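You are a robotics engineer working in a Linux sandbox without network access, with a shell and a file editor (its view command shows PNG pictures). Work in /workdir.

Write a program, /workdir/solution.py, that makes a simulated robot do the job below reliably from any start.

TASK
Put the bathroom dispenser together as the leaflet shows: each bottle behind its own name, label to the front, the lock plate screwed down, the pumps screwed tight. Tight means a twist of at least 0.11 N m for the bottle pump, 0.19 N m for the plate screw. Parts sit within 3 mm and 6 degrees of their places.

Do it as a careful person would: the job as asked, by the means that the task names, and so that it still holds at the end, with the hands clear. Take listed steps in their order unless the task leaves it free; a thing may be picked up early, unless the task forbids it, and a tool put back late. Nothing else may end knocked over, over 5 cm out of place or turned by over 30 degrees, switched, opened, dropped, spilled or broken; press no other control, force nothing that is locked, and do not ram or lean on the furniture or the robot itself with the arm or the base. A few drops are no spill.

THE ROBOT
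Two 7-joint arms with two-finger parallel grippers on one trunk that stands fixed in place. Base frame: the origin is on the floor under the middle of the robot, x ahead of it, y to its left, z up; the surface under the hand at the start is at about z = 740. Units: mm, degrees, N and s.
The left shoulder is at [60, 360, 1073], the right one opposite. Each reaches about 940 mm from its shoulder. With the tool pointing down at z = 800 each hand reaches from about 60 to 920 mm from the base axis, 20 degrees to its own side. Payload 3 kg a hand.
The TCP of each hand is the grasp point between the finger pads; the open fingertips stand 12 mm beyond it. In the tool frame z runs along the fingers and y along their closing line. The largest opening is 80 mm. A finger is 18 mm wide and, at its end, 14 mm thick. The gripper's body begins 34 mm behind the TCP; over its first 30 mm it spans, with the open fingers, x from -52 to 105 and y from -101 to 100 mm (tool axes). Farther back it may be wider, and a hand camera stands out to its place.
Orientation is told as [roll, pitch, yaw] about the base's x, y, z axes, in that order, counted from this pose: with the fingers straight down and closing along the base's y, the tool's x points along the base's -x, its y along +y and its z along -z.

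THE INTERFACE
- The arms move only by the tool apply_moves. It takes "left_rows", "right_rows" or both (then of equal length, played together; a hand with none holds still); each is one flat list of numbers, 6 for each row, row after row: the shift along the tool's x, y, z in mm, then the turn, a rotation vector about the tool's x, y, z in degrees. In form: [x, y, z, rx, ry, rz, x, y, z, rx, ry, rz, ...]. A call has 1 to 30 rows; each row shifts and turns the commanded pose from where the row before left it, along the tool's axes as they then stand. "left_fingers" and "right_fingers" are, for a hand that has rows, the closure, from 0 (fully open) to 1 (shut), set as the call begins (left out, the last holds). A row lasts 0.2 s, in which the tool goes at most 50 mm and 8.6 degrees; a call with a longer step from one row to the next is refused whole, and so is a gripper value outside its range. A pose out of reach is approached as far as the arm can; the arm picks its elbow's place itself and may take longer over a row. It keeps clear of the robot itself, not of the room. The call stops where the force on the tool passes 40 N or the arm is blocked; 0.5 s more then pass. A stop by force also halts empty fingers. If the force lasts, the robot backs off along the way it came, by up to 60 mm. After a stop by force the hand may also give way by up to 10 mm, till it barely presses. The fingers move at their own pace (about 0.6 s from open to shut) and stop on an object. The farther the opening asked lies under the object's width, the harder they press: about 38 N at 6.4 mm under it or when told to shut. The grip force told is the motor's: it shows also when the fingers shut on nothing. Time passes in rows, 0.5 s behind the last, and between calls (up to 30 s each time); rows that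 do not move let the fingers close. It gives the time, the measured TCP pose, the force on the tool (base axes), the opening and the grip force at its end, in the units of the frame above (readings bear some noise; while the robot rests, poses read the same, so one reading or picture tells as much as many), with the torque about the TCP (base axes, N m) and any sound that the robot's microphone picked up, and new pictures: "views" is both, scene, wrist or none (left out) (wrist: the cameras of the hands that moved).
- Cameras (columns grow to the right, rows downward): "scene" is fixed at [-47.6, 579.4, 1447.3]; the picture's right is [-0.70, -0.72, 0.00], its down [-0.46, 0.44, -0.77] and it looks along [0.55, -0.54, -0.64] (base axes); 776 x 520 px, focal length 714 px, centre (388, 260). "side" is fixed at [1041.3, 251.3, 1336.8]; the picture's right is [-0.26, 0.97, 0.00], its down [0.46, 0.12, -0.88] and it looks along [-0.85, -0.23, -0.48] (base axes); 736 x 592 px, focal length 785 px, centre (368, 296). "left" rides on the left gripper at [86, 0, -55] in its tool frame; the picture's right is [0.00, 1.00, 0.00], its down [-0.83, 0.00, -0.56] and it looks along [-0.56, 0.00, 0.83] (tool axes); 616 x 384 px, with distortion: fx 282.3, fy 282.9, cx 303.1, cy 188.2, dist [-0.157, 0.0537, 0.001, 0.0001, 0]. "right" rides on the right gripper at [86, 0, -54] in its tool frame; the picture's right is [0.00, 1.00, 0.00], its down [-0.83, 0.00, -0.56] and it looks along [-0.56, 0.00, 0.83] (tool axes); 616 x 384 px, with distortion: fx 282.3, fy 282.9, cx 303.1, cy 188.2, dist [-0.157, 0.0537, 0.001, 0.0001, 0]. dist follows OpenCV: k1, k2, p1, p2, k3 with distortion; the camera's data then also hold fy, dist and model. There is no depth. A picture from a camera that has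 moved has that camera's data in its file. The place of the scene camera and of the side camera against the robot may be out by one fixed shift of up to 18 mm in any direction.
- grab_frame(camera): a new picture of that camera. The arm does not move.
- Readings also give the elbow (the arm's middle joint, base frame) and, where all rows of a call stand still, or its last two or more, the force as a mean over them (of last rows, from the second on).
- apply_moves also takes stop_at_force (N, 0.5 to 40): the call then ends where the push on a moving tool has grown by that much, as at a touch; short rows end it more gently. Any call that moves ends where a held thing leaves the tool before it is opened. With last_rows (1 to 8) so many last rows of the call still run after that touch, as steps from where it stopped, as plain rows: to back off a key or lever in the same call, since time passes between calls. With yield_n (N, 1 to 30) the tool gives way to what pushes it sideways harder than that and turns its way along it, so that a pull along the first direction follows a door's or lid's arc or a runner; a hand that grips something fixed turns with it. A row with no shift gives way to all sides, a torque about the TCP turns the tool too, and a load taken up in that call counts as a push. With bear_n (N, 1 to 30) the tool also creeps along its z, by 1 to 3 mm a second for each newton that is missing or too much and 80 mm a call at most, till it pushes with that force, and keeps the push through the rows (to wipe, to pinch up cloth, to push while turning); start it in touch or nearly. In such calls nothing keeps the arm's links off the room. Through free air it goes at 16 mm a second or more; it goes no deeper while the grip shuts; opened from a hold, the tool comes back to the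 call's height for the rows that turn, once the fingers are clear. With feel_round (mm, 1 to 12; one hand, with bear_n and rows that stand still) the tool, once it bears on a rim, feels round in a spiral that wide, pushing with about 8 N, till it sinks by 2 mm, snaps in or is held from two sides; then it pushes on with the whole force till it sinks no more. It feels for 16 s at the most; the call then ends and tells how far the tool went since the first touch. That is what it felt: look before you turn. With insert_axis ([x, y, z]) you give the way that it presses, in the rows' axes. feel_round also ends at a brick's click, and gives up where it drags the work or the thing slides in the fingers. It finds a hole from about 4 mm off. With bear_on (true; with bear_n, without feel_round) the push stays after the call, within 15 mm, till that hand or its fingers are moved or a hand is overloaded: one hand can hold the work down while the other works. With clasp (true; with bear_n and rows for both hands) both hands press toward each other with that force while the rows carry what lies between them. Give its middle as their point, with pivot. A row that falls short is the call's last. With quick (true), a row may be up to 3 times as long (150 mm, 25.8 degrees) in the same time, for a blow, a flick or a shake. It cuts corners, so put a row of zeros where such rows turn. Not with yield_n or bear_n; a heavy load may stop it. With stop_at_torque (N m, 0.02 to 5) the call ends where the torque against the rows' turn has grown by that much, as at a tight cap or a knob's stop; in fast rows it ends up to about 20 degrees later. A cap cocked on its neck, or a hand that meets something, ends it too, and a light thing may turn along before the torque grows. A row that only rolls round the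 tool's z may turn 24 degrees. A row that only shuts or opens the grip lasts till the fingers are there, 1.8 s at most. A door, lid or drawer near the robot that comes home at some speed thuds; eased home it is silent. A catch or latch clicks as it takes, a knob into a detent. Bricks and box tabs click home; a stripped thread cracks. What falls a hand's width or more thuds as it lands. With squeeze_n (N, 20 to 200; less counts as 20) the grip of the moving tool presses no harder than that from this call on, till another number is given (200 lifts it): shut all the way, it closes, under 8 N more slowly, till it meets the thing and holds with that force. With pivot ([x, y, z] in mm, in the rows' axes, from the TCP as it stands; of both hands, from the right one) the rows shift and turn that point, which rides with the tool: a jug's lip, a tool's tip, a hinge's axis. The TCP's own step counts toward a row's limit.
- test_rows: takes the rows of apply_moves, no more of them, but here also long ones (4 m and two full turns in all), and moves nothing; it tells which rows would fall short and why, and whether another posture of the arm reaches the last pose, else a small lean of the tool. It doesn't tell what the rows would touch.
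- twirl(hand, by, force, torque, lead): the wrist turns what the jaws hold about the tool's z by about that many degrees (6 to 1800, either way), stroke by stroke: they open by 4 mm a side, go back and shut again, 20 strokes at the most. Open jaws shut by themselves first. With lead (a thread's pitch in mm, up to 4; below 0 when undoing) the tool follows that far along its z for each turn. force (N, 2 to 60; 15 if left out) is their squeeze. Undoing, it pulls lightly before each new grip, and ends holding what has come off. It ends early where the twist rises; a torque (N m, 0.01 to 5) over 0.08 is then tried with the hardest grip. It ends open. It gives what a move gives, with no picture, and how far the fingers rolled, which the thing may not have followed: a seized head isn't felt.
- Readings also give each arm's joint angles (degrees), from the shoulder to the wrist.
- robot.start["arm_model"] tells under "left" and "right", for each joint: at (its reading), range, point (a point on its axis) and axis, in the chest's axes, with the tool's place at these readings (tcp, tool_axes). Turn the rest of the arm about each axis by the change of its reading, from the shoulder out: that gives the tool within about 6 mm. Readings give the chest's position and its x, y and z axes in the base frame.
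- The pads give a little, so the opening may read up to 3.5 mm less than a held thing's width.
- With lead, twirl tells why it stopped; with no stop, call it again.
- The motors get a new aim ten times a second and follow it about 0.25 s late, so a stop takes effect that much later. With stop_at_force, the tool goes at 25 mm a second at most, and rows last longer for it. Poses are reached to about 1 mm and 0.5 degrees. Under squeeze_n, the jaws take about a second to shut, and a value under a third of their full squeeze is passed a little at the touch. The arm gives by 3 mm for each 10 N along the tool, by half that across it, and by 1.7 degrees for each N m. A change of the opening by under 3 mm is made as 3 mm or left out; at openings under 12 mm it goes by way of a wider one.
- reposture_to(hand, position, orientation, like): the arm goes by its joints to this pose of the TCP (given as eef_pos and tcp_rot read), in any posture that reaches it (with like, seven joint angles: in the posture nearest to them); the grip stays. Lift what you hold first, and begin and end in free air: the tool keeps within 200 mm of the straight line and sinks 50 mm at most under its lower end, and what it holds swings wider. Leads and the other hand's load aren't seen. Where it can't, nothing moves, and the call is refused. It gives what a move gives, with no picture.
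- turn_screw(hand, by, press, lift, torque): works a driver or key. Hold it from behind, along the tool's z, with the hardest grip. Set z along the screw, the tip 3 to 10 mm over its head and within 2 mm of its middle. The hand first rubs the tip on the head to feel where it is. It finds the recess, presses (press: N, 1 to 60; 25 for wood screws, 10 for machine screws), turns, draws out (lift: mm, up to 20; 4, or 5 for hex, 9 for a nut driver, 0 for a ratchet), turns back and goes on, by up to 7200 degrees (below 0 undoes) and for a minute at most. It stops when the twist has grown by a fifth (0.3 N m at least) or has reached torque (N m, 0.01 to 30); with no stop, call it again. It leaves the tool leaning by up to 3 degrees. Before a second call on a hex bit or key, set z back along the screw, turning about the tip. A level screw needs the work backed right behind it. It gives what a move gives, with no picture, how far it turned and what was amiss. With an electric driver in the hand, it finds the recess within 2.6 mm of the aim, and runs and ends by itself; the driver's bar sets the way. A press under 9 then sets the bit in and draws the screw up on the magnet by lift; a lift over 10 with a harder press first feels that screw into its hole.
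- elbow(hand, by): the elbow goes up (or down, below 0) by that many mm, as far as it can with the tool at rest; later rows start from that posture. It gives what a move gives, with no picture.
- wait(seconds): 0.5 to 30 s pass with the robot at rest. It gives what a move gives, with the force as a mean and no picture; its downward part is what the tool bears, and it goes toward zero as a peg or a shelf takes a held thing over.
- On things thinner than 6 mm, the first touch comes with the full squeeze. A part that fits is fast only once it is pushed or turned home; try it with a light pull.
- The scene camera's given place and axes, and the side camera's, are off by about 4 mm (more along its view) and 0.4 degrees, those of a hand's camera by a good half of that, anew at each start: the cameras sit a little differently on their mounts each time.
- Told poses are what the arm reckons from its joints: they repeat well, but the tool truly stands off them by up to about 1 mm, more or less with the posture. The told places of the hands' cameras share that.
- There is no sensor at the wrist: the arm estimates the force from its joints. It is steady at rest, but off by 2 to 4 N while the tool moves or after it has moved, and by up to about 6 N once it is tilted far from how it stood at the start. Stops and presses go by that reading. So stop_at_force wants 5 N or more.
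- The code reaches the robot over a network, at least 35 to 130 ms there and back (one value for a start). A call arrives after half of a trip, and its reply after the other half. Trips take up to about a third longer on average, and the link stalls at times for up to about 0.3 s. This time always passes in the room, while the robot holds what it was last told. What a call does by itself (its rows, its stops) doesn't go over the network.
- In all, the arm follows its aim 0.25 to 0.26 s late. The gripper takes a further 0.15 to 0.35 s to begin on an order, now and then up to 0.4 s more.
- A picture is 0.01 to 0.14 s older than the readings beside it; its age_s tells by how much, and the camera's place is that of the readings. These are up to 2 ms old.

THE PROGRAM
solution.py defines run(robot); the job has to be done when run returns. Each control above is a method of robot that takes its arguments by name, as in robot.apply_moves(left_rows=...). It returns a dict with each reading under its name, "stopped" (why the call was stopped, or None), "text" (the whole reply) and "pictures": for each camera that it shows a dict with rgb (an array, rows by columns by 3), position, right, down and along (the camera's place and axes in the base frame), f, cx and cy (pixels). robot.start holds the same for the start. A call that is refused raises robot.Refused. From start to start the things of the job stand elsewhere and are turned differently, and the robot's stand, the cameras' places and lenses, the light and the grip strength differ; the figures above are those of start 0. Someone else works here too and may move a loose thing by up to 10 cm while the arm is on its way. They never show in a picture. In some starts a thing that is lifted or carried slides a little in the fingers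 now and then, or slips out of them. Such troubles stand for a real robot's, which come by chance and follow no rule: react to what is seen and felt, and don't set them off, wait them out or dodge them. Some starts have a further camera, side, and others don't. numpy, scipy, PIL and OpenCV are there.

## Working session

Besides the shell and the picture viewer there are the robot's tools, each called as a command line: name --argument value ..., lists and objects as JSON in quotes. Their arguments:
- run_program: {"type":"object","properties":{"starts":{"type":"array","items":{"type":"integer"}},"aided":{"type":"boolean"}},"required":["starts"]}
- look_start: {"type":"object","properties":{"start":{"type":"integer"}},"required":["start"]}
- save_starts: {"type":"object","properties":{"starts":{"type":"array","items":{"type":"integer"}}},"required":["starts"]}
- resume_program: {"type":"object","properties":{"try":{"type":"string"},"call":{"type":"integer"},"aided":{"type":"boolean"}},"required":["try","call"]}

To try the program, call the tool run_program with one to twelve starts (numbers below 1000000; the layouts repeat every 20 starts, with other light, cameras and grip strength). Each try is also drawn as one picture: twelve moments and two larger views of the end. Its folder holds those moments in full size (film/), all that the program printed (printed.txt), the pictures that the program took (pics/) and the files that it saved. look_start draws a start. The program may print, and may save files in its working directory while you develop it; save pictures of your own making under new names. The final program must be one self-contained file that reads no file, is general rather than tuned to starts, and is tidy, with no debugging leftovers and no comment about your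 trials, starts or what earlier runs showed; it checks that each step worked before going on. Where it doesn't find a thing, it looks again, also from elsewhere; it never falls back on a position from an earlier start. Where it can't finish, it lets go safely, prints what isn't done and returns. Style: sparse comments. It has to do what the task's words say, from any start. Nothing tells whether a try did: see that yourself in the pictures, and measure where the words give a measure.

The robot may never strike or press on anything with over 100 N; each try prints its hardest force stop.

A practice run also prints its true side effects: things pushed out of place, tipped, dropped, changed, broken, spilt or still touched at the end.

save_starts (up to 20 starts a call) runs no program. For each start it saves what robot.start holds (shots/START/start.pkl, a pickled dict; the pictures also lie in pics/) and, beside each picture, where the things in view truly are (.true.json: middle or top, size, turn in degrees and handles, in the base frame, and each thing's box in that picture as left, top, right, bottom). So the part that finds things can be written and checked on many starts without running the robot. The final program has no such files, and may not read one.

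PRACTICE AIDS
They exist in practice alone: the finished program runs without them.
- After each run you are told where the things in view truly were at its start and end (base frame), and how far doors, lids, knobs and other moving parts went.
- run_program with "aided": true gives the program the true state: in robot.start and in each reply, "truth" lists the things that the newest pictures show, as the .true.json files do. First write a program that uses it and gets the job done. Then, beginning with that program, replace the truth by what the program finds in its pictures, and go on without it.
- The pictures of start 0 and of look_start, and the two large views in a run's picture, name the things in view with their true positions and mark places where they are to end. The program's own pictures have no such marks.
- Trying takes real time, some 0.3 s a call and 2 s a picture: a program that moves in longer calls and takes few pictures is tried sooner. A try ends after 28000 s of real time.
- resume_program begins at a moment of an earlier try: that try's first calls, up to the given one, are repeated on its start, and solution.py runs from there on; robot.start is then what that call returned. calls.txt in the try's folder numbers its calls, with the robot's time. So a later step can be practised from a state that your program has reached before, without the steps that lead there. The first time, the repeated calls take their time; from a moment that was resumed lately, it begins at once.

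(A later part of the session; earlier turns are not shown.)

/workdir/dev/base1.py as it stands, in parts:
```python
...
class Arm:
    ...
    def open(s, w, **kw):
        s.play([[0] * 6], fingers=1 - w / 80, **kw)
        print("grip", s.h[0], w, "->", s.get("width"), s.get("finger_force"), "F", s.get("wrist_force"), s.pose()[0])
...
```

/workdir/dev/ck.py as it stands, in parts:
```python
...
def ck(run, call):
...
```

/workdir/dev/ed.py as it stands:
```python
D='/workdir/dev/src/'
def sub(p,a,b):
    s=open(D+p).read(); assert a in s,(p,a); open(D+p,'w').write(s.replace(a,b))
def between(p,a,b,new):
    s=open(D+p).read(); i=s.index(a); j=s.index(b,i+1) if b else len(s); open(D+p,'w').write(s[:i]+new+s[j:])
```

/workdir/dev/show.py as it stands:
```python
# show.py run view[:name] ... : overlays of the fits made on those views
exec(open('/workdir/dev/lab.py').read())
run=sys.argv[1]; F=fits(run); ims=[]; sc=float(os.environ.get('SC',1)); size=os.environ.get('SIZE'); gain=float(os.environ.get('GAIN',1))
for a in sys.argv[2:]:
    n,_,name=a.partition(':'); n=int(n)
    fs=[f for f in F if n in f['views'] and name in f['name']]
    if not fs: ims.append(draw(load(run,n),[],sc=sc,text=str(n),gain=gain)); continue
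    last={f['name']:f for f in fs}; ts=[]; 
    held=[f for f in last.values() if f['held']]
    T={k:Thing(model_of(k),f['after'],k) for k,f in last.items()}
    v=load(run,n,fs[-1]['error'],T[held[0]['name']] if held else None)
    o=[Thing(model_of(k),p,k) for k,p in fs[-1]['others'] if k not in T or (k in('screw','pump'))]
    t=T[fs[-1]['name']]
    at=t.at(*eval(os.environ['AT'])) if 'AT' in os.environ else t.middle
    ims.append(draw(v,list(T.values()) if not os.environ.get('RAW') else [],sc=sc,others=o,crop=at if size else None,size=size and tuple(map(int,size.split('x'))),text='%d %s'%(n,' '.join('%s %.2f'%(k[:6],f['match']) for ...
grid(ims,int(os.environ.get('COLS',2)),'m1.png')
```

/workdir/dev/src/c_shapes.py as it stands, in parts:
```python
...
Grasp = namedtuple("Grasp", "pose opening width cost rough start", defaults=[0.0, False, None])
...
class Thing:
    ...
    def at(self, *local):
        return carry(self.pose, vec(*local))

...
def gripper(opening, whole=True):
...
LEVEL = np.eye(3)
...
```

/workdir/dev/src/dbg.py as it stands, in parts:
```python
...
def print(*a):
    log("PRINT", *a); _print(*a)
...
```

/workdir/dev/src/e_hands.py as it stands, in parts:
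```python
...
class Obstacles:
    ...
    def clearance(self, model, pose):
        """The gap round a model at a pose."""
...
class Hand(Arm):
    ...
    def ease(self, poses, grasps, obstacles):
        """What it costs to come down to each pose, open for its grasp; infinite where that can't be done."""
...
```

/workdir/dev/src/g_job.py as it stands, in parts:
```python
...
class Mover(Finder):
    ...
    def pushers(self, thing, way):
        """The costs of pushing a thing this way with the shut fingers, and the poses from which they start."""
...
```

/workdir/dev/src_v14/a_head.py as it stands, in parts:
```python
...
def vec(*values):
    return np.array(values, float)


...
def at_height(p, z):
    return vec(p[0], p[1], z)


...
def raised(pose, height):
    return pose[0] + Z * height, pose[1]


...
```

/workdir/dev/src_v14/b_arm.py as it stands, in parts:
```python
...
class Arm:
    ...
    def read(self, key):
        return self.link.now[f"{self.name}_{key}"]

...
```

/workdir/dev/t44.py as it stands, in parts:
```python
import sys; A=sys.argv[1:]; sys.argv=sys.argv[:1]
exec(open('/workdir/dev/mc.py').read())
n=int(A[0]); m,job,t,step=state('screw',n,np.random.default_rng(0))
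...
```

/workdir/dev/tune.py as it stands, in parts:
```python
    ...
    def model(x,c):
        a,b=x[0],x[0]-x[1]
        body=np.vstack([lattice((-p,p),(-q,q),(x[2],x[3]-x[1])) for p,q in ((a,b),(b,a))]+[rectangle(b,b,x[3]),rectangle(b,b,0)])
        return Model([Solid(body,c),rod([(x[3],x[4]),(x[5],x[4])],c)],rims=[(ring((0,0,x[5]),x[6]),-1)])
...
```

```bash
cd /workdir; n=$(grep -n "===== put in the right screw" runs/072_start117/log.txt | head -1 | cut -d: -f1); sed -n "$n,+175p" runs/072_start117/log.txt | grep -v "settle\|sink ->" | cut -c1-165 | awk 'NR<60 || NR>95'
```

```text
 429 ===== put in the right screw call 249
 429 # start_screw  call 249
 429   plan screw ('2.96', 'right', 'yaw 0') 0.2s
 429   plan screw ('0.05', 'left', 'yaw -84 z4 lean-0 open20') 0.0s
 429 # find screw call 249
 439  view 74 left [463.8  91.7 929.2] [0.0, 0.0, -29.9] q [ 42   2  -8 140   0  38   3] elb [ 137  307 1386]
 439   fit screw      m1.00 v74 [478.1  84.4 769.8] yaw 0.1 tilt 0.0 d [0.3 0.2 0. ] 0.0  | err   0.1  -0.6  -0.2 tyaw 0 tilt 0
 439 # fetch screw  call 253
 439   plan screw ('3.26', 'right', 'yaw 0') 0.5s
 442 # pick screw  call 254
 450  view 75 right [478.7  83.7 928.7] [-0.2, 0.0, 0.1] q [ 27  22  21 113 -11  47  54] elb [ 215 -249 1338]
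 450   fit screw      m1.00 v75 [477.5  84.2 769.8] yaw 0.1 tilt 0.0 d [-0.6 -0.2  0. ] 0.0  | err  -0.5  -0.8  -0.2 tyaw 0 tilt 0
 452  view 76 right [477.4  83.9 793.7] [-0.2, 0.0, 0.1] q [ 31  36  16 113 -18  33  58] elb [ 265 -212 1280]
 452   fit screw      m0.87 v76 [478.5  84.8 769.8] yaw 0.1 tilt 0.0 d [1.  0.6 0. ] 0.0  | err   0.5  -0.2  -0.2 tyaw 0 tilt 0
 458   shut w 8.2
 458   close_on -> None r [478.7  84.5 778.5] [0.2, 0.1, 0.1] F [0.6, 0.3, 2.1] Tz 0.13 w 8.2
 458   is_caught -> False r [478.7  84.5 778.5] [0.2, 0.1, 0.1] F [0.6, 0.3, 2.1] Tz 0.13 w 8.2
 459 # hover   call 266
 459   low way [478.4  84.7 822.5] [560.8 -62.8 822.5] [560.8 -62.8 942.5] [ 664.7 -122.8  942.5] [ 664.7 -122.8  918.5]
 464    >> heard: thud
 464    >> stopped in row 24 (right hand): the held thing left the tool; the commanded pose is now the measured one
 464 PRINT Could not put in the right screw: the right arm was stopped: stopped in row 24 (right hand): the held thing left the tool; the commanded pose is now the m
 474 # find holder call 276
 477  view 77 right [600.1  -3.9 931.8] [0.2, -14.0, 0.1] q [ 22  22  13 114 -22  34  50] elb [ 234 -270 1335]
 477   fit holder     m0.98 v77 [662.9  -0.3 749.8] yaw 0.2 tilt 0.0 d [-0.5  0.2  0. ] 0.1  | err  -0.1  -0.3   1.8 tyaw 0 tilt 0
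 477 ===== put in the right screw call 279
 477 # start_screw  call 279
 477   plan screw ('0.05', 'left', 'yaw -84 z4 lean-0 open20') 0.0s
 477 # find screw call 279
 485  view 78 left [470.3 188.8 928.9] [-0.1, 0.1, -29.9] q [ 38  -4 -16 147  -2  37  -6] elb [ 118  343 1394]
 485   area screw      m0.98 v78 [489.  184.7 755. ] yaw 96 tilt 78 | err  -0.2  -1.1   0.4 tyaw -44 tilt 78
 485 # fetch screw  call 282
 485   plan screw ('4.05', 'left', 'yaw -84 z4 lean-0 open20') 0.1s
 485 # pick screw  call 282
 490  view 79 left [488.2 186.5 931. ] [0.1, 12.3, -83.8] q [ 39   1 -14 139 -14  47 -49] elb [ 140  321 1387]
 490   area screw      m0.99 v79 [489.  184.7 755. ] yaw 96 tilt 78 | err  -0.2  -1.1   0.4 tyaw -44 tilt 78
 492  view 80 left [488.5 186.6 783.3] [0.0, 12.0, -84.2] q [ 39  23 -14 139 -11  26 -48] elb [ 226  252 1333]
 492   area screw      m0.66 v80 [489.  184.7 755. ] yaw 96 tilt 78 | err  -0.2  -1.1   0.4 tyaw -44 tilt 78
 492   area screw      m0.66 v80 [489.  184.7 755. ] yaw 96 tilt 78 | err  -0.2  -1.1   0.4 tyaw -44 tilt 78
 496   shut w 7.9
 496   close_on -> None l [488.5 186.9 764.2] [0.0, 12.0, -83.7] F [0.4, 0.2, 1.4] Tz -0.02 w 7.9
 496   is_caught -> False l [488.5 186.9 764.2] [0.0, 12.0, -83.7] F [0.4, 0.2, 1.4] Tz -0.02 w 7.9
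 497 # hover   call 291
 497   low way [488.6 186.8 794.4] [596.8 163.7 841.8] [596.8 163.7 979.8] [657.4 128.7 979.8] [657.4 128.7 914. ]
 509  view 81 left [656.8 128.8 914.2] [-125.3, 89.9, -4.7] q [-12  32  21 124 121  66  16] elb [ 294  379 1300]
 509   fit lock plate m0.94 v81 [663.7  -0.3 871.8] yaw 0.3 tilt 0.0 d [0.7 0.2 0. ] 0.3  | err   0.7  -0.3  -0.7 tyaw 0 tilt 0
 512  view 82 left [658.6 128.8 904. ] [-127.7, 89.9, -7.6] q [-12  34  20 122 120  67  16] elb [ 300  380 1293]
 512   fit lock plate m0.95 v82 [663.3  -0.1 871.8] yaw 0.3 tilt 0.0 d [-0.4  0.2  0. ] 0.0  | err   0.3  -0.1  -0.7 tyaw 0 tilt 0
 518    >> stopped in row 8 (left hand): the force on the tool changed by as much as was asked; the commanded pose now lies on the row's line
 518   lower -> 0.1 l [658.4 121.1 897. ] [-139.4, 89.6, -18.8] F [1.7, -1.0, 1.5] Tz 0.15 w 7.9
 523  view 83 left [658.1 128.9 902.4] [30.6, 89.8, 150.7] q [-12  34  20 122 120  66  16] elb [ 301  380 1293]
 523   fit screw hole m1.00 v83 [662.4 121.8 876.8] yaw 0.0 tilt 0.0 d [-0.3 -0.1  0. ] 0.0  | err   0.4  -0.2 -14.7 tyaw -165 tilt 2
 523   fit screw's he m0.90 v83 [662.6 121.3 898.2] yaw 0.0 tilt 0.0 d [ 0.2 -0.3  0. ] 0.0  
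 526  view 84 left [658.2 129.5 901.3] [139.5, 89.7, -100.4] q [-12  34  20 122 120  67  16] elb [ 302  381 1291]
 526   fit screw hole m0.90 v84 [662.5 121.8 876.8] yaw 0.0 tilt 0.0 d [ 0.1 -0.   0. ] 0.0  | err   0.5  -0.2 -13.7 tyaw -165 tilt 1
 526   fit screw's he m0.90 v84 [662.7 121.8 897.1] yaw 0.0 tilt 0.0 d [ 0. -0.  0.] 0.0  
 531    >> stopped in row 6 (left hand): the force on the tool changed by as much as was asked; the commanded pose now lies on the row's line
 531   lower -> 0.4 l [658.2 129.4 890.1] [-97.1, 89.9, 23.3] F [1.4, -0.5, 3.3] Tz 0.14 w 7.9
 531 # withdraw  call 318
 595   fit lock plate m0.97 v92 [663.   -0.6 871.8] yaw 0.4 tilt 0.0 d [-0.1  0.5  0. ] 0.2  | err  -0.0  -0.6  -0.7 tyaw 0 tilt 0
 599    >> stopped in row 7 (right hand): the force on the tool changed by as much as was asked; the commanded pose now lies on the row's lin
 601 proud 5.0 | err   0.8  -0.6  -0.2 tyaw -162 tilt 0
 602  view 93 right [ 663.9 -122.5  909.8] [0.2, 0.0, 159.6] q [ -19   38   46  102  -34   54 -118] elb [ 306 -381 1286]
 602   fit lock plate m0.98 v93 [663.   -0.2 871.8] yaw 0.4 tilt 0.0 d [0.  0.4 0. ] 0.1  | err   0.0  -0.2  -0.7 tyaw 0 tilt 0
 602   fit screw      m0.78 v93 [ 662.5 -121.8  885.8] yaw 0.4 tilt 0.0 d [-1.5  0.4  0. ] 0.0  | err  -0.5   0.2  -0.2 tyaw -162 tilt 0
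 684  view 94 right [ 662.8 -122.1  909.5] [-0.1, 0.4, 159.5] q [ -17   36   43  103  -31   52 -119] elb [ 302 -373 1292]
 684   fit lock plate m0.93 v94 [662.9  -0.4 871.8] yaw 0.4 tilt 0.0 d [-0.1 -0.1  0. ] 0.1  | err  -0.1  -0.4  -0.7 tyaw 0 tilt 0
 689    >> stopped in row 9 (right hand): the force on the tool changed by as much as was asked; the commanded pose now lies on the row's lin
 691 proud 1.8 | err   0.7  -0.4  -0.4 tyaw 153 tilt 0
 691 ===== put in the left screw call 440
 691 # start_screw  call 440
 691 # find screw call 440
 694  view 95 right [ 654.7 -135.8  964.5] [0.2, 0.1, 120.3] q [-15  27  40 105 -21  56 -86] elb [ 267 -360 1326]
 698  view 96 right [ 555.9 -106.   949.6] [0.1, -13.9, 0.3] q [  4   8  24 133 -19  29  43] elb [ 174 -319 1376]
 702  view 97 right [ 596.2 -175.9  949.1] [-0.1, -13.9, 60.1] q [-15  10  33 130   7  31 -49] elb [ 193 -349 1371]
 702 # spot screw   call 446
 702   area screw      m0.67 v95,96,97 [614.5 -93.2 765.8] yaw 0 tilt 0 | err  -1.5  -0.2  -0.2 tyaw 0 tilt 0
 702   area screw      m0.58 v95,96,97 [613.7 -95.1 755. ] yaw -108 tilt 78 | err   0.1   5.3  -4.6 tyaw 0 tilt 0
 702   area screw      m0.57 v95,96,97 [613.6 -95.2 755. ] yaw -106 tilt 78 | err  -0.3   5.4  -4.6 tyaw 0 tilt 0
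 711  view 98 right [ 604.8 -110.8  930. ] [-0.2, 0.0, 59.9] q [ -4  21  30 116 -14  47 -26] elb [ 243 -331 1342]
 711   area screw      m0.77 v98 [615.  -94.2 765.8] yaw 0 tilt 0 | err  -1.0  -1.2  -0.2 tyaw 0 tilt 0
 711 # fetch screw  call 448
 711   plan screw None 0.0s
 711 # gather screw  call 448
 711 # sweep screw   call 448
 711 PRINT Could not put in the left screw: no hand can get at the screw.
 734 # find holder call 457
 738  view 99 right [600.   -3.6 932. ] [0.0, -13.8, 0.1] q [ 18  23  17 113 -24  35  52] elb [ 238 -276 1334]
 738   fit holder     m0.97 v99 [662.9  -0.3 749.8] yaw 0.3 tilt 0.0 d [-0.   0.1  0. ] 0.0  | err  -0.1  -0.3   1.8 tyaw 0 tilt 0
 738 ===== put in the left screw call 460
 738 # start_screw  call 460
 738   plan screw None 0.0s
 738 # find screw call 460
 740  view 100 right [597.4 -83.9 930.1] [0.0, 0.2, -29.6] q [ 12  20  16 114  -7  47  62] elb [ 234 -300 1343]
 740   area screw      m0.64 v100 [613.5 -91.7 765.8] yaw 0 tilt 0 | err  -2.5   1.3  -0.2 tyaw 0 tilt 0
 740   area screw      m0.64 v100 [613.5 -91.7 765.8] yaw 0 tilt 0 | err  -2.5   1.3  -0.2 tyaw 0 tilt 0
 740 # fetch screw  call 462
 740   plan screw None 0.0s
 740 # gather screw  call 462
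 740 # sweep screw   call 462
 740 PRINT Could not put in the left screw: no hand can get at the screw.
 761 # find holder call 471
 764  view 101 right [600.   -3.2 932.1] [-0.1, -13.8, 0.2] q [ 19  23  16 113 -24  35  52] elb [ 238 -275 1333]
 764   fit holder     m0.97 v101 [662.9  -0.3 749.8] yaw 0.2 tilt 0.0 d [0. 0. 0.] 0.0  | err  -0.1  -0.3   1.8 tyaw 0 tilt 0
 764 ===== put in the left screw call 474
 764 # start_screw  call 474
```

```bash
cd /workdir; sed -n 700,722p runs/072_start119/log.txt | cut -c1-190; cat dev/ck.py; sed -n 150,360p dev/src/c_shapes.py
```

```text
1397   fit screwdrive m0.79 v144 [ 480.8 -359.   766.6] yaw 85.7 tilt 92.8 d [-1.7 -0.1  0. ] 2.5  | err   0.5  -1.4   0.6 tyaw 176 tilt 167
1399  view 145 right [ 480.7 -196.1  805. ] [-0.2, 22.8, 95.6] q [  1  21  24 137 -48  42 -30] elb [ 244 -324 1341]
1399   fit screwdrive m0.80 v145 [ 480.  -359.1  766.6] yaw 85.5 tilt 92.8 d [-0.7 -0.1  0. ] 0.2  | err   0.1  -1.6   0.6 tyaw 176 tilt 167
1401   settle -> None r [ 481.  -195.1  805.8] [-0.2, 22.8, 95.5] F [1.1, 1.7, -1.2] Tz 0.11 w 50.2
1404   sink -> False r [ 481.3 -196.4  764.9] [-0.2, 22.8, 95.5] F [-0.2, 1.4, -2.0] Tz 0.21 w 50.2
1405   shut w 5.0
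1405   close_on -> None r [ 481.1 -196.3  765. ] [0.3, 22.7, 95.3] F [-0.4, 0.8, -2.1] Tz 0.04 w 5.0
1405   is_caught -> False r [ 481.1 -196.3  765. ] [0.3, 22.7, 95.3] F [-0.4, 0.8, -2.1] Tz 0.04 w 5.0
1406 # set_down right  call 790
1411   sink -> False r [ 437.6 -134.5  768. ] [0.1, 22.8, 90.2] F [0.8, 2.1, -2.4] Tz 0.23 w 5.0
1413    >> stopped in row 6 (right hand): the force on the tool changed by as much as was asked; the commanded pose now lies on the row's lin
1413   sink -> True r [ 438.1 -134.1  764.6] [0.0, 22.9, 90.2] F [0.0, 2.1, -2.2] Tz 0.2 w 5.0
1413   lower -> -0.0 r [ 438.1 -134.1  764.6] [0.0, 22.9, 90.2] F [0.0, 2.1, -2.2] Tz 0.2 w 5.0
1413 # withdraw  call 793
1416 # find screwdriver call 796
1418  view 146 right [ 437.  -163.5  963.9] [-0.2, 18.0, 89.7] q [  0  -8  33 142 -14  54 -49] elb [  85 -315 1396]
1422  view 147 right [ 516.7 -194.7  950.6] [0.0, -14.1, 179.8] q [  -5    6   23  128    2   59 -162] elb [ 172 -336 1379]
1425  view 148 right [ 477.4 -263.4  950.6] [-0.2, -13.9, 119.9] q [  -9   -7   18  145   21   48 -126] elb [ 101 -341 1396]
1425 # spot screwdriver   call 802
1425   fit screwdrive m0.81 v146,147,148 [ 440.8 -295.9  766.6] yaw 90.8 tilt 92.8 d [2.8 2.1 0. ] 0.8  | err   0.3  -0.1   3.6 tyaw -178 tilt 157
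1428  view 149 right [ 497.7 -261.6  931.9] [0.3, -14.2, 149.7] q [  -8    1   18  138   11   52 -147] elb [ 147 -347 1387]
1428   fit screwdrive m0.77 v149 [ 440.2 -296.   766.6] yaw 90.1 tilt 92.8 d [-0.6 -0.1  0. ] 0.7  | err   1.0  -0.2   3.6 tyaw -178 tilt 157
1428   plan screwdriver ('0.50', 'right', 'yaw 90 z92 lean20 open50') 0.1s
# loads a checkpoint offline: job = ck('049_start37', 594)
exec(open('/workdir/dev/lab.py').read())
import io, json
def log(*a): pass
def st(*a): pass
def vs_truth(t): return ''
def ck(run, call):
    start = pickle.load(open('/workdir/shots/0/start.pkl', 'rb'))
    class Rb: pass
    d = {k: v for k, v in globals().items() if isinstance(v, (type, Model))}; d.update({"B" + k: v for k, v in BOTTLES.items()}); d.update(robot=Rb(), now=dict(start))
    class U(pickle.Unpickler):
        def persistent_load(self, k): return d[k]
        def find_class(self, m, n): return globals()[n] if n in globals() and m not in ('collections', 'builtins') and not m.startswith('numpy') else super().find_class(m, n)
    job = U(open(f'{rundir(run)}/state{call:03d}.pkl', 'rb')).load()[0]
    for h in job.hands:
        p, R = h.aim; h.link.now.update({h.name + '_eef_pos': p, h.name + '_tcp_rot': Rotation.from_matrix(R @ DOWN).as_euler('xyz', degrees=True), h.name + '_joint angles': h.seed(p, R)})
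    return job
def describe(thing, g):
    p, R = grip_on(thing, g); s = "at %s yaw %.0f" % (p.round(), swing_twist(R)[1])
    s += " z%.0f lean%.0f open%.0f cost%.1f" % (g.pose[0][2], np.degrees(np.arccos(-R[2, 2])), g.opening, g.cost)
    if g.start: s += " skew%.0f off%.0f" % (norm(rotvec_of(g.start[1] @ g.pose[1].T)), norm(g.start[0] - g.pose[0]))
    return s
        """Whether it rests on its side, and is to be gripped across."""
        return bool(self.fallen and self.model.sides)

    @property
    def middle(self):
        return carry(self.pose, self.model.middle)

    @property
    def corners(self):
        return carry(self.pose, self.model.corners)

    @property
    def marks(self):
        """A few points all over it."""
        cloud = self.model.cloud
        return carry(self.pose, cloud[np.linspace(0, len(cloud) - 1, 40).astype(int)])

    @property
    def suspect(self):
        """Whether it is at a place where a closer look has missed it before."""
        return any(norm(self.middle - phantom) < 8 for phantom in self.phantoms)

    @property
    def doubles(self):
        poses = [] if self.carrier else [compose(self.pose, double) for double in self.model.doubles]
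        return [pose for pose in poses if self.lies or pose[1][2, 2] > 0]

    def at(self, *local):
        return carry(self.pose, vec(*local))

    def seat(self, *local, yaw=0.0):
        """A place on it, which moves with it."""
        return Thing(None, upright(local, yaw), carrier=self)

    def contains(self, points, depth):
        local = carry(inverse(self.pose), points)
        return any(solid.distance(local).min() < -depth for solid in self.model.solids)

    def hides(self, origin, points, grow=0.0):
        back = inverse(self.pose)
        origin, points = carry(back, origin), carry(back, points)
        return np.any([solid.crossed(origin, points, grow=grow) for solid in self.model.solids], axis=0)


def rectangle(half_x, half_y, z):
    return vec((1, 1, 0), (-1, 1, 0), (-1, -1, 0), (1, -1, 0)) * (half_x, half_y, 0) + Z * z


def border(half_x, half_y, z, n=(5, 12)):
    return np.vstack([lattice(np.linspace(-half_x, half_x, n[0]), (-half_y, half_y), z),
                      lattice((-half_x, half_x), np.linspace(-half_y, half_y, n[1]), z)])


def from_above(points, yaws, opening, width):
    """Grasps in the order of their points and yaws, the earlier ones preferred."""
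    return [Grasp((vec(*p), pointing(yaw)), opening, width, i + 0.3 * (j // 2))
            for i, p in enumerate(points) for j, yaw in enumerate(yaws)]


FINGERTIP = 12.0
FINGER_ENDS = lattice((-9.5, 9.5), (-25, 25), FINGERTIP)
PALM = Solid(np.vstack([lattice((-19, 19), (-102, 102), (-110, -39)), lattice((-18, 18), (-97, 97), -34),
                        ring((0, 0, -97), 32, 8)]))
HAND_BODY = [block((-53, -19), (-16, 16), (-81, -45)), block((75, 108), (-13, 13), (-83, -47)),
             Solid(np.vstack([lattice(20, (-8, 8), (-102, -86)), lattice(80, (-8, 8), (-78, -62))])),
             rod([(-300, 62), (-150, 62), (-108, 46)]), block((-31, 31), (-95, 95), (-155, -104))]


@lru_cache(None)
def gripper(opening, whole=True):
    solids, inner = [], opening / 2
    for side in (1, -1):
        solids.append(block((-9.5, 9.5), (side * inner, side * (inner + 14.5)), (-8, FINGERTIP)))
        solids.append(Solid(np.vstack([lattice((-10, 10), (side * inner, side * (inner + 15)), -4),
                                       lattice((-11, 11), (side * (inner + 6), side * (inner + 29)), -34)])))
    return Model(solids + [PALM] + HAND_BODY * whole, spacing=10.0)


STEEL, SHINY = 2, 3
LEVEL = np.eye(3)
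TABLE_HEIGHT, BOARD_THICKNESS = 740.0, 10.0
BOARD_HALF = vec(140, 340)
STANDS = ((-70, -205), (-30, -295), (60, -225))
STAND_HEIGHT = 110.0
SCREW_HOLES = ((-100, 85), (-100, 145))
BLOCK_HEIGHT = 16.0
REST_HEIGHT = 12.0
POCKETS = (70.0, 0.0, -70.0)
POCKET_FLOOR, POCKET_RIM = 12.0, 38.0
POSTS = (122.0, -122.0)
POST_HEIGHT = 122.0
PLATE_THICKNESS = 5.0
BOTTLE_HEIGHT = 134.0
LENGTHWISE = [upright((0, y, 0)) for y in range(-98, 99, 14) if y]

FIXTURES = Model(
    [rod([(0, 12), (STAND_HEIGHT, 12)], "grey", at=at) for at in STANDS]
    + [block((-112, -88), (73, 157), (0, BLOCK_HEIGHT), "wood")]
    + [block((-45, 5), (y - 5, y + 5), (0, REST_HEIGHT), "wood", outlined=False) for y in (-90, 90)], spacing=4.0)

BOARD = Model(
    FIXTURES.solids + [block((-140, 140), (-340, 340), (-BOARD_THICKNESS, 0), "board")],
    spots=[("wood", 1.0, border(132, 332, 0)), ("wood", -1.0, border(152, 352, 0))],
    stances=[Stance(LEVEL, 0, range(-32, 33, 4))])

LEAFLET = Model(
    [Solid(np.vstack([lattice((152, 360), (-222, 222), -10), lattice((280, 290), (-222, 222), 260)]))],
    spots=[("plain", weight, vec(*[(161 + 0.47 * z, side * y, z) for side in (1, -1) for y in ys for z in (0, 15, 30)]))
           for weight, ys in ((1.0, range(165, 210, 10)), (-1.0, range(215, 260, 10)))], spacing=14.0)

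HOLDER = Model(
    [block((-42, 42), (-136.3, 136.3), (4, 10.5), "dark", -1)]
    + [block((-30, 30), (y - 30, y + 30), (10.5, POCKET_RIM), "dark", -1, outlined=False) for y in POCKETS]
    + [rod([(10.5, 8), (POST_HEIGHT, 8)], "grey", at=(0, y), outlined=False) for y in POSTS],
    rims=[(ring((0, y, POST_HEIGHT), 8.2), 1) for y in POSTS],
    spots=[("dark", 1.0, border(36, 130, 11)), ("dark", -1.0, border(50, 144, 4))],
    stances=[Stance(LEVEL, 0, range(-90, 90, 3))], doubles=LENGTHWISE)
POST_TOP = Model([rod([(-2, 8), (0, 8)], outlined=False)], rims=[(ring((0, 0, 0), 8.2), 1), (ring((0, 0, 0), 2.7, 12), -1)])
NAME_TAG = lattice(-30, np.arange(-22, 23, 2), (16, 19, 22, 25))

# Gripped near an end, the plate can be dragged but not lifted.
PLATE_GRIPS = [Grasp((vec(0, y, z), spin(X * lean) @ pointing(yaw)), 56, 44, abs(y) / 50 + abs(lean) / 20, True)
               for y in range(-126, 127, 9) for z, lean in ((8, 0), (12.7, 0), (8, 35), (8, -35)) for yaw in (90, -90)]
PLATE = Model(
    [block((-22, 22), (-134, 134), (0, PLATE_THICKNESS), "light", outlined=False)],
    rims=[(rectangle(22, 134, PLATE_THICKNESS), SHINY)]
    + [(ring((0, y, PLATE_THICKNESS), 13), -1) for y in POCKETS]
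    + [(ring((0, y, PLATE_THICKNESS), 2.75, 12), -1) for y in POSTS],
    spots=[("light", 0.9, border(18, 130, 6)), ("grey", 0.1, border(18, 130, 6)), ("light", -0.6, border(28, 140, 6)),
           ("light", -0.4, np.vstack([ring((0, y, 6), 7, 4) for y in POCKETS]))],
    stances=[Stance(LEVEL, height, range(-90, 90, 3)) for height in (REST_HEIGHT, 0)],
    grasps=from_above([(0, 0, 10), (0, 0, 12.7)], (90, -90), 60, 44),
    makeshifts=[grasp for grasp in PLATE_GRIPS if abs(grasp.pose[0][1]) < 85]
    + [Grasp((vec(-19 * np.sign(roll), y, 2.5), spin(Y * -roll) @ pointing(yaw)), 24, 5, 2 + abs(y) / 50, True)
       for y in (35, -35, 75, -75) for roll in (90, -90) for yaw in (90, -90)],
    in_hand=(FIRM, SLID), rolls=(0, 25, -25, 55, -55, 90), doubles=LENGTHWISE)
HOLE = Model([rod([(-1, 5), (0, 5)], outlined=False)], rims=[(ring((0, 0, 0), 2.9, 16), -1)])


SIDES = (0, 90, 180, 270)


def bottle_model(colour):
    walls = [lattice((-a, a), (-b, b), (2.5, 107)) for a, b in ((24.8, 23), (23, 24.8))]
    body = np.vstack(walls + [rectangle(23, 23, z) for z in (0, 109)])
    return Model(
        [Solid(body, colour), rod([(109, 12.3), (BOTTLE_HEIGHT, 12.3)], colour)],
        rims=[(ring((0, 0, BOTTLE_HEIGHT), 8.9), -1)],
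        spots=[(colour, 0.6, border(20, 20, 102, (3, 3))), (colour, 0.4, border(20, 20, 24, (3, 3))),
               (colour, -0.4, border(32, 32, 102, (4, 4))), (colour, -0.4, border(32, 32, 24, (4, 4)))],
        stances=[Stance(LEVEL, 0, range(0, 90, 6)), Stance(spin(Y * 90), 25, range(0, 360, 6))],
        grasps=from_above([(0, 0, 104)], (90, -90, 0, 180), 66, 50)
        + [Grasp((Z * z, pointing(yaw, lean)), 66, 50, 1 + abs(lean) / 15)
           for yaw in SIDES for z, lean in ((104, 15), (104, -15), (101, 30), (101, -30))]
        + [Grasp((Z * 124, pointing(yaw, lean)), 44, 24.6, 1 + abs(lean) / 15, True)
           for yaw in range(0, 360, 45) for lean in (0, 20, -20)],
        rolls=(0, 30, -30), doubles=[(Z * 109, spin(X * 180))],
        sides=[Side(95, 66, 50, (45, 35, 55), 10), Side(60, 66, 50, (0, 25, -25), 14), Side(25, 66, 50, (0, -25), 14)])


BOTTLES = {name: bottle_model(colour)
           for name, colour in (("shampoo", "orange"), ("shower gel", "green"), ("lotion", "light"))}
MOUTH = Model([rod([(-2, 12.3), (0, 12.3)], outlined=False)], rims=[(ring((0, 0, 0), 8.9), -1)])
LABEL = lattice(-25, np.arange(-17, 18), np.arange(43, 86)).reshape(35, 43, 3)

# A pump's origin is where its collar is gripped, and its nozzle points along -x.
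PUMP_STANDING, PUMP_LOOSE = 3.0, 9.5
PUMP_TUBE = 108.0
PUMP_PITCH, PUMP_TURNS = 3.0, 2
NOZZLE = Model([block((-29.5, -10), (-3.5, 3.5), (21, 28))])
PUMP = Model(
    [rod([(17, 10.5), (27.7, 10.5), (29, 9)], "dark", -1), rod([(3, 5), (17, 5)], "grey", outlined=False),
     rod([(-16, 16.5), (2, 16.5), (3, 15.3)], "dark", -1), rod([(-36, 7.25), (-16, 7.25)], "light", 1),
     rod([(-PUMP_TUBE, 2.75), (-36, 2.75)], "light", 1), block((-29.5, 0), (-3.5, 3.5), (21, 28), "dark", -1)],
    spots=[("dark", 0.4, lattice((-12, 0, 12), 0, (-12, -2))), ("grey", 0.3, lattice((-6, 6), 0, (20, 26))),
           ("dark", 0.2, lattice((-19, -22, -25, -28), 0, 24.5)), ("grey", 0.6, lattice(0, 0, np.arange(-104, -20, 8))),
           ("grey", -0.4, lattice((-9, 9), 0, np.arange(-104, -40, 16))), ("dark", -0.5, lattice((-24, 24), 0, (-12, -2)))],
    stances=[Stance(spin(Y * 90) @ spin(Z * roll), 16.5, range(0, 360, 3)) for roll in (115, -115)],
    grasps=from_above([(0, 0, 0)], (0, 180, 20, 200, -20, 160), 50, 33)
    + [Grasp((0 * Z, spin(Y * lean) @ pointing(yaw)), 50, 33, lean / 8) for lean in (15, 25) for yaw in (0, 180)],
    sides=[Side(-5, 50, 33, (45, 35, 55, 0), 3)],
    squeeze=30, spacing=4.0, standing=ROUND, in_hand=(FIRM, SLID), rolls=(0, 115, 230))

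# A screw's origin is the top of its head.
SCREW_LENGTH, SCREW_HEAD, SCREW_LOOSE = 16.0, 4.0, 8.7
SCREW_PITCH = 0.8
SCREW = Model(
    [rod([(-SCREW_HEAD, 4.5), (-0.6, 4.5), (0, 4)], "steel"),
     rod([(-SCREW_LENGTH, 1.6), (1 - SCREW_LENGTH, 2.3), (-SCREW_HEAD, 2.3)], "steel", STEEL)],
    rims=[(ring((0, 0, 0), 4.3), STEEL)], details=HOLE.rims * 2,
    spots=[("steel", 0.5, lattice(0, (-3, 0, 3), -2)), ("steel", 0.5, lattice(0, 0, (-6, -10, -14))),
           ("wood", 1.0, lattice(0, (-7, 7), (-10, -14))),
           ("wood", 1.0, vec((0, 0, 6), (0, 9, -2), (0, -9, -2), (0, 0, -22)))],
    stances=[Stance(tilt, level + height, yaws) for level in (0, BLOCK_HEIGHT)
             for tilt, height, yaws in ((LEVEL, SCREW_LENGTH, (0, 90)), (spin(Y * 78), 5.2, range(0, 360, 12)))],
    grasps=from_above([(0, 0, 8.7)], [yaw + half for yaw in range(0, 180, 30) for half in (0, 180)], 20, 9),
    sides=[Side(3.5, 20, 9, back=7)], squeeze=30, spacing=2.0, standing=ROUND, in_hand=())

# The driver's origin is the end of its handle, which is a little flatter along x.
DRIVER_TIP = vec(0, 0, 204)
DRIVER = Model(
    [Solid(rod(profile).corners * (0.94, 1, 1), *look) for profile, *look in (
        ([(0, 9), (4, 14.3), (11, 16.5), (17.5, 16.7)], "yellow"), ([(17.5, 16.7), (48, 16.5), (78, 13)], "dark", -1),
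        ([(78, 13), (96, 13.5), (102, 10.5), (105.5, 7.5)], "yellow"))]
    + [rod([(105.5, 2.7), (197.5, 2.7), (DRIVER_TIP[2], 0.3)], "grey")],
    spots=[("yellow", 0.4, lattice(0, (-8, 0, 8), (6, 13))), ("yellow", 0.4, lattice(0, (-6, 0, 6), (86, 98))),
           ("dark", 0.4, lattice(0, (-8, 8), (32, 50, 68))), ("grey", 0.3, lattice(0, 0, np.arange(115, 200, 12))),
           ("dark", -0.3, lattice(0, (-24, 24), (32, 50, 68)))],
    stances=[Stance(spin(Y * 92.8), 16.8, range(0, 360, 3))],
    grasps=[Grasp((Z * 26, spin(Z * roll)), 56, 31.8) for roll in (90, 270)],
    sides=[Side(92, 50, 27, (0, 20, -20), 1)], squeeze=60, spacing=4.0)
```

```bash
cd /workdir; cp -r dev/src dev/src_v15; cat > /tmp/d1.py <<'E'
exec(open('/workdir/dev/ck.py').read())
job = ck('072_start117', 460)
s = [s for s in job.screws if not s.carrier][0]
print(s.p, s.found, s.fallen, s.lies, job.holder.p)
obstacles = job.scene.obstacles(s)
print('gap', obstacles.clearance(s.model, raised(s.pose, 2)))
for ang in range(0, 360, 45):
    way = 60 * vec(np.cos(np.radians(ang)), np.sin(np.radians(ang)), 0)
    print(ang, 'end gap %.1f' % obstacles.clearance(s.model, raised((s.p + way, s.R), 2)))
    for cost, (p, R) in job.pushers(s, way):
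        g = min(obstacles.clearance(gripper(0), (p + share * way, R)) for share in np.linspace(0, 1, 9))
        if g > -3: print('   ', round(cost, 1), p, R[:, 2].round(2), 'gap %.1f' % g, [h.ease([(p, R)], [Grasp(None, 0, 0)], obstacles) for h in job.hands])
E
python /tmp/d1.py; python dev/show.py 072_start117 98 100
```

```text
[615.04 -94.23 765.85] True False False [662.88  -0.27 749.85]
gap 3.5
0 end gap -0.3
45 end gap 0.3
90 end gap 3.5
    1.3 [ 609.04 -114.23  762.65] [ 0.  0. -1.] gap -2.5 [array([inf]), array([inf])]
    2.3 [ 609.04 -115.05  765.17] [-0.   -0.34 -0.94] gap -2.4 [array([inf]), array([inf])]
    2.3 [ 609.04 -113.41  765.17] [ 0.    0.34 -0.94] gap -2.5 [array([inf]), array([inf])]
    3.3 [ 609.04 -117.79  765.94] [-0.   -0.64 -0.77] gap -2.4 [array([inf]), array([inf])]
    3.3 [ 609.04 -118.67  765.94] [ 0.    0.64 -0.77] gap -2.4 [array([inf]), array([inf])]
    3.9 [ 609.04 -122.62  765.52] [-0.   -0.79 -0.62] gap -2.4 [array([inf]), array([inf])]
    3.9 [ 609.04 -117.84  765.52] [ 0.    0.79 -0.62] gap -2.4 [array([inf]), array([inf])]
    2.1 [ 615.48 -118.23  765.94] [-0.64  0.   -0.77] gap -1.5 [array([inf]), array([inf])]
    2.7 [ 611.44 -118.23  765.52] [ 0.79 -0.   -0.62] gap -1.2 [array([inf]), array([inf])]
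    3.9 [ 612.65 -118.23  765.52] [-0.79  0.   -0.62] gap -0.2 [array([inf]), array([inf])]
    1.3 [ 609.04 -114.23  762.65] [ 0.  0. -1.] gap -2.5 [array([inf]), array([inf])]
    2.3 [ 609.04 -113.41  765.17] [ 0.    0.34 -0.94] gap -2.5 [array([inf]), array([inf])]
    2.3 [ 609.04 -115.05  765.17] [-0.   -0.34 -0.94] gap -2.4 [array([inf]), array([inf])]
    3.3 [ 609.04 -118.67  765.94] [ 0.    0.64 -0.77] gap -2.4 [array([inf]), array([inf])]
    3.3 [ 609.04 -117.79  765.94] [-0.   -0.64 -0.77] gap -2.4 [array([inf]), array([inf])]
    3.9 [ 609.04 -117.84  765.52] [ 0.    0.79 -0.62] gap -2.4 [array([inf]), array([inf])]
    3.9 [ 609.04 -122.62  765.52] [-0.   -0.79 -0.62] gap -2.4 [array([inf]), array([inf])]
    2.1 [ 615.48 -118.23  765.94] [-0.64  0.   -0.77] gap -1.6 [array([inf]), array([inf])]
    3.9 [ 612.65 -118.23  765.52] [-0.79  0.   -0.62] gap -0.2 [array([inf]), array([inf])]
    2.7 [ 611.44 -118.23  765.52] [ 0.79 -0.   -0.62] gap -1.2 [array([inf]), array([inf])]
135 end gap 28.9
180 end gap -0.6
225 end gap 30.0
270 end gap 14.1
    1.3 [609.04 -74.23 762.65] [ 0.  0. -1.] gap -2.4 [array([inf]), array([inf])]
    2.3 [609.04 -73.41 765.17] [ 0.    0.34 -0.94] gap -2.4 [array([inf]), array([inf])]
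    2.3 [609.04 -75.05 765.17] [-0.   -0.34 -0.94] gap -2.4 [array([inf]), array([inf])]
    3.3 [609.04 -70.67 765.94] [ 0.    0.64 -0.77] gap -2.4 [array([inf]), array([inf])]
    3.3 [609.04 -69.79 765.94] [-0.   -0.64 -0.77] gap -2.4 [array([inf]), array([inf])]
    3.9 [609.04 -65.84 765.52] [ 0.    0.79 -0.62] gap -2.4 [array([inf]), array([inf])]
    3.9 [609.04 -70.62 765.52] [-0.   -0.79 -0.62] gap -2.4 [array([inf]), array([inf])]
    2.1 [615.48 -70.23 765.94] [-0.64  0.   -0.77] gap -1.6 [array([inf]), array([inf])]
    3.9 [612.65 -70.23 765.52] [-0.79  0.   -0.62] gap -0.2 [array([inf]), array([inf])]
    2.7 [611.44 -70.23 765.52] [ 0.79 -0.   -0.62] gap -1.2 [array([inf]), array([inf])]
    1.3 [609.04 -74.23 762.65] [ 0.  0. -1.] gap -2.4 [array([inf]), array([inf])]
    2.3 [609.04 -75.05 765.17] [-0.   -0.34 -0.94] gap -2.4 [array([inf]), array([inf])]
    2.3 [609.04 -73.41 765.17] [ 0.    0.34 -0.94] gap -2.4 [array([inf]), array([inf])]
    3.3 [609.04 -69.79 765.94] [-0.   -0.64 -0.77] gap -2.4 [array([inf]), array([inf])]
    3.3 [609.04 -70.67 765.94] [ 0.    0.64 -0.77] gap -2.4 [array([inf]), array([inf])]
    3.9 [609.04 -70.62 765.52] [-0.   -0.79 -0.62] gap -2.4 [array([inf]), array([inf])]
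    3.9 [609.04 -65.84 765.52] [ 0.    0.79 -0.62] gap -2.4 [array([inf]), array([inf])]
    2.1 [615.48 -70.23 765.94] [-0.64  0.   -0.77] gap -1.5 [array([inf]), array([inf])]
    2.7 [611.44 -70.23 765.52] [ 0.79 -0.   -0.62] gap -1.1 [array([inf]), array([inf])]
    3.9 [612.65 -70.23 765.52] [-0.79  0.   -0.62] gap -0.2 [array([inf]), array([inf])]
315 end gap 0.1
```

View /workdir/viz/m1.png

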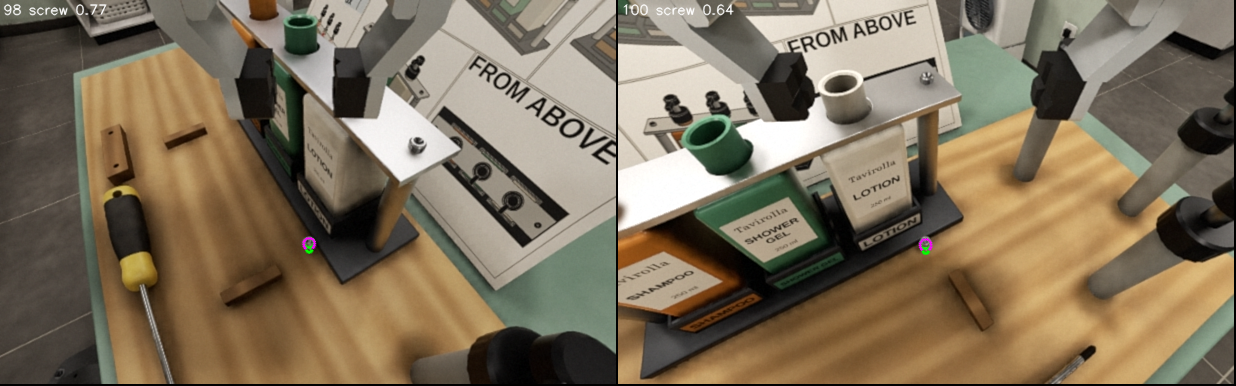

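```bash
cd /workdir; cat dev/mc.py; sed -n 1,60p dev/mock.py | cut -c1-200
```

```text
# mc.py KIND N SEED [-v]: random resting poses of a dropped thing; can the step still be done (kinematic mock)?
import sys; ARGS=sys.argv[1:]; __name__='mc'
exec(open('/workdir/dev/mock.py').read())
import builtins, contextlib, io
USED=[]
for name in ('shift','sweep','stand_up','gather'):
    def w(f,name=name):
        def g(self,t,*a):
            p=t.p; r=f(self,t,*a); USED.append(name[:2]+('' if norm(p-t.p)>1 else '-')); return r
        return g
    setattr(Mover,name,w(getattr(Mover,name)))
def state(kind,n,rng):
    m,job=setup(n,rng); job.survey(); H=job.holder
    order=sorted(job.bottles,key=job.pocket.get); order=[order[0],order[2],order[1]]
    k=rng.integers(3) if kind=='bottle' else 2+rng.integers(2) if kind=='plate' else 3
    for b in order[:k]: b.pose=H.seat(0,job.pocket[b],POCKET_FLOOR).pose; b.pass_to(H); job.done.add(b)
    if kind=='bottle':
        if k==2: job.take_plate()
        return m,job,order[k],partial(job.seat_bottle,order[k])
    if kind=='plate': return m,job,job.plate,job.take_plate
    job.plate.pose=H.seat(0,0,POST_HEIGHT).pose; job.plate.pass_to(H); job.done.add(job.plate)
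    for s,y in list(zip(job.screws,POSTS[::-1]))[:1 if kind=='screw' else 2]:
        s.carrier=None; s.pose=job.plate.seat(0,y,9).pose; s.pass_to(job.plate); job.screw_in[y]=s; job.proud[s]=0
    if kind=='screw': job.screws[1].carrier=None; return m,job,job.screws[1],partial(job.start_screw,POSTS[0])
    if kind=='driver': job.driver_home=Thing(DRIVER,job.driver.pose); return m,job,job.driver,partial(job.take_driver,job.screws[0])
    job.done.update(job.screws)
    for p,b in zip(job.pumps[:2],order[:2]): p.carrier=None; p.pose=b.seat(0,0,137).pose; p.pass_to(b); job.pump_on[b]=p
    job.pumps[2].carrier=None; return m,job,job.pumps[2],partial(job.set_pump,order[2])
def case(kind,seed):
    rng=np.random.default_rng(seed); n=int(rng.integers(20)); m,job,t,step=state(kind,n,rng)
    obs=job.scene.obstacles(t); stances=[s for s in t.model.stances if (s[0][2,2]<0.7 or kind=='plate') and abs(s[1]+(t.model.corners@s[0][2]).min())<3]
    while 1:
        tilt,h,_=stances[rng.integers(len(stances))]
        R=spin(Z*rng.uniform(0,360))@tilt
        c=job.board.at(rng.normal(-15,65),rng.normal({'pump':-120,'bottle':80,'screw':60}.get(kind,0),130),0)
        t.pose=(at_height(c-R@t.model.middle,750+h),R)
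        if job.scene.on_board(t.middle[None],-8).all() and job.scene.on_board(t.corners,20).all() and obs.clearance(t.model,raised(t.pose,1))>0: break
    where='L%-2d %s yaw %.0f'%(n,(t.middle-job.board.p)[:2].round(),heading(t.R[:,2] if t.lies else t.R[:,0]))
    USED.clear(); why=''; t0=time.time(); m.seen.clear()
    for i in range(4):
        try: step(); why=''; break
        except Trouble as e:
            why=str(e); job.recover(False)
    bad='; '.join('%s %.0f'%(k[1],v[0]) for k,v in m.seen.items() if 'load hits stands' not in k[1] and 'near' not in k[1] and v[0]<-1)
    return why,'%d %s %s %.0fs %s %s'%(seed,where,' '.join(USED),time.time()-t0,why,bad),bool(bad)
if len(ARGS)>2:
    kind,N,seed=ARGS[0],int(ARGS[1]),int(ARGS[2]); fails=0; sw=0
    for s in range(seed,seed+N):
        why,line,bad=case(kind,s); line=line.replace("hand hits screw","hs"); fails+=bool(why); sw+='sw ' in line
        if why or bad or '-v' in ARGS: print(line,flush=True)
    print(kind,'fails',fails,'of',N,'sweeps',sw)
# dry run without physics or pictures: checks reach and clearance of the planned moves
exec(open('/workdir/dev/lab.py').read())
import json, traceback
CENTRES={0:(428,50),1:(428,-100),2:(378,-100),3:(378,-50),4:(378,0),5:(478,0),6:(478,50),7:(428,-100),8:(478,-50),9:(528,-100),10:(428,-50),11:(478,-100),12:(428,-100),13:(478,-100),14:(478,-150),15:(
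def log(*a):
    if os.environ.get("L") and "low way" in a[0]: print(CUR["step"],*[np.round(x) if not isinstance(x,str) else "" for x in a])
def st(*a): pass
def checkpoint(*a): pass
def vs_truth(t): return ''
NOTES=[]; CUR=dict(step='')
class Mock:
    class Refused(Exception): pass
    def __init__(s,n):
        s.start=pickle.load(open(f'/workdir/shots/{n}/start.pkl','rb')); s.now=dict(s.start); s.job=None; s.width={}; s.strokes=0; s.seen={}
    def note(s,key,value):
        key=(CUR['step'],key)
        if value<s.seen.get(key,(1e9,))[0]: s.seen[key]=(value,)
    def reposture_to(s,hand,position,orientation,like):
        NOTES.append('UW'); s.now.update({hand+'_eef_pos':position,hand+'_tcp_rot':orientation,hand+'_joint angles':like,'stopped':None}); return dict(s.now)
    def twirl(s,hand,by,force,lead):
        p=s.now[hand+'_eef_pos']; s.now[hand+'_eef_pos']=[p[0],p[1],p[2]-lead*by/360]; return dict(s.now)
    def apply_moves(s,**a):
        h=s.job.left if 'left_rows' in a else s.job.right; n=h.name; rows=np.reshape(a[n+'_rows'],(-1,6)); p,R=h.pose; pivot=vec(*a.get('pivot',(0,0,0)))
        q=np.array([s.now[n+'_joint angles']]); text=''
        if n+'_fingers' in a: s.now[n+'_width']=80*(1-a[n+'_fingers']) if a[n+'_fingers']<1 else s.width.get(n,0)
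        obs=[(t,Obstacles([t])) for t in s.job.scene.resting()]
        other=Obstacles([h.other.body])
        for r in rows:
            if not r.any(): continue
            if norm(r[:3])>50 or (norm(r[3:])>8.6 and (norm(r[3:5])>0 or abs(r[5])>24)): raise s.Refused('row too long %s'%r)
            T=R@spin(r[3:]); p,R=p+R@(r[:3]+pivot)-T@pivot,T
            seed=np.array([h.seed(p,R)]); seed[0,6]=h.wrist_angle(p,R,q[0,6])
            Q,room,elb=h.chain.solve(np.array([p,p]),np.array([R,R]),np.vstack([seed,q]),15)
            k=0 if room[0]>5 and abs(Q[0]-q[0]).max()<40 else 1 if room[1]>=0 else 0
            q=Q[k:k+1]
            if 'bear_n' in a and 'pivot' not in a: p=p-Z*r[5]/120
            if room.max()<2:
                s.note(n+' reach',room.max())
                if os.environ.get('V'): print(CUR['step'],n,p,R[:,2],swing_twist(R)[1],q[0].round())
            for part in h.parts((p,R)):
                for t,o in obs:
                    if t.name=='floor' or norm(t.middle-part.p)<420:
                        g=o.clearance(part.model,part.pose) if part.model is not (h.load and h.load.model) or 'stop_at_force' not in a else 9
                        if g<-2 and t.name=='screw' and os.environ.get('V'): print(CUR['step'],n,p,R[:,2],h.width,t.p,g,[f.name for f in traceback.extract_stack()][-7:-3])
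                        if g<0 and t is not CUR.get('target'): s.note('%s %s hits %s'%(n,'load' if h.load and part.model is h.load.model else 'hand',t.name),g)
            g=other.clearance(gripper(round(h.width)),(p,R))
            if g<25: s.note('hands near',g)
        stopped=None
        if 'stop_at_torque' in a: s.strokes+=1; stopped='torque' if s.strokes%2==0 and 'pivot' in a else None
        s.now.update({n+'_eef_pos':p.tolist(),n+'_tcp_rot':Rotation.from_matrix(R@DOWN).as_euler('xyz',degrees=True).tolist(),n+'_joint angles':q[0].tolist(),'stopped':stopped,'text':text,n+'_torque':
        return dict(s.now)
Hand.view=lambda self: Sight(self.lens,self.pose,self.width,self.in_the_way(self.pose))
def _refit(self,t,v,*a): t.match=1; return 1
Scene.refit=_refit
centre_of=lambda m,g,v,*n: g
Finder.faces=lambda self,b,v:{0:1}
def fit(t,*a,**k): t.match=1; return 1
tip_of=lambda g,*a:g
shank_offset=lambda *a:0
def _rn(self,pump):
```

```bash
cd /workdir; python - <<'E'
exec(open('/workdir/dev/ed.py').read())
s=open('/workdir/dev/mc.py').read()
s=s.replace("        t.pose=(at_height(c-R@t.model.middle,750+h),R)","        if '-n' in ARGS: c=job.holder.at(-42-abs(rng.normal(0,22)),rng.uniform(-160,160),0)\n        if '-u' in ARGS: R,h=LEVEL,16\n        t.pose=(at_height(c-R@t.model.middle,750+h),R)")
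open('/workdir/dev/mc.py','w').write(s)
E
(timeout 500 python dev/mc.py screw 40 100 -n > /tmp/m1.txt 2>&1 &) ; timeout 500 python dev/mc.py screw 24 200 -n -u > /tmp/m2.txt 2>&1; sleep 20; cat /tmp/m1.txt /tmp/m2.txt | cut -c1-170
```

```text
src:234: UserWarning: Gimbal lock detected. Setting third angle to zero since it is not possible to uniquely determine all angles.
101 L6  [ 36. 135.] yaw 129 sw ga 17s  right hs -6
103 L11 [  19. -127.] yaw 81 sw- sw- sw- sw- 55s no hand can get at the screw 
104 L14 [  33. -139.] yaw -95 sw- sw- sw- sw- 66s no hand can get at the screw 
106 L10 [ 22. -99.] yaw 167 sw- sw- sw- sw- 42s no hand can get at the screw 
107 L2  [  10. -136.] yaw 172 sw- sw- sw- sw- 63s no hand can get at the screw 
108 L0  [  28. -136.] yaw -132 sw- sw- sw- sw- 62s no hand can get at the screw 
109 L11 [ 26. -98.] yaw -57 sw- sw- sw- sw- 52s no hand can get at the screw 
110 L11 [ 14. 120.] yaw -176 sw ga 16s  right hs -6
115 L12 [  23. -112.] yaw -135 sw ga 11s  left hs -6
116 L4  [ 14. -64.] yaw -15 sw- sw- sw- sw- 49s no hand can get at the screw 
117 L2  [ 32. 116.] yaw -109 sw ga 14s  left hs -2
src:234: UserWarning: Gimbal lock detected. Setting third angle to zero since it is not possible to uniquely determine all angles.
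204 L14 [ 41. -23.] yaw 0 sw- sw- sw- sw- 65s no hand can get at the screw 
205 L10 [  29. -130.] yaw 0 sw- sw- sw- sw- 69s no hand can get at the screw 
208 L17 [ 30. 112.] yaw 0 sw- sw- sw- sw- 58s no hand can get at the screw 
209 L14 [ 24. 110.] yaw 0 sw ga 16s  right hs -7
210 L5  [37. 21.] yaw 0 sw sw sw sw- 59s no hand can get at the screw left hs -7
212 L0  [  18. -115.] yaw 0 sw ga 14s  left hs -7
214 L0  [ 29. 105.] yaw 0 sw- sw- sw- sw- 63s no hand can get at the screw 
218 L11 [ 38. -77.] yaw 0 sw- sw- sw- sw- 52s no hand can get at the screw 
220 L15 [39. 28.] yaw 0 sw sw sw sw- 59s no hand can get at the screw left hs -7
```

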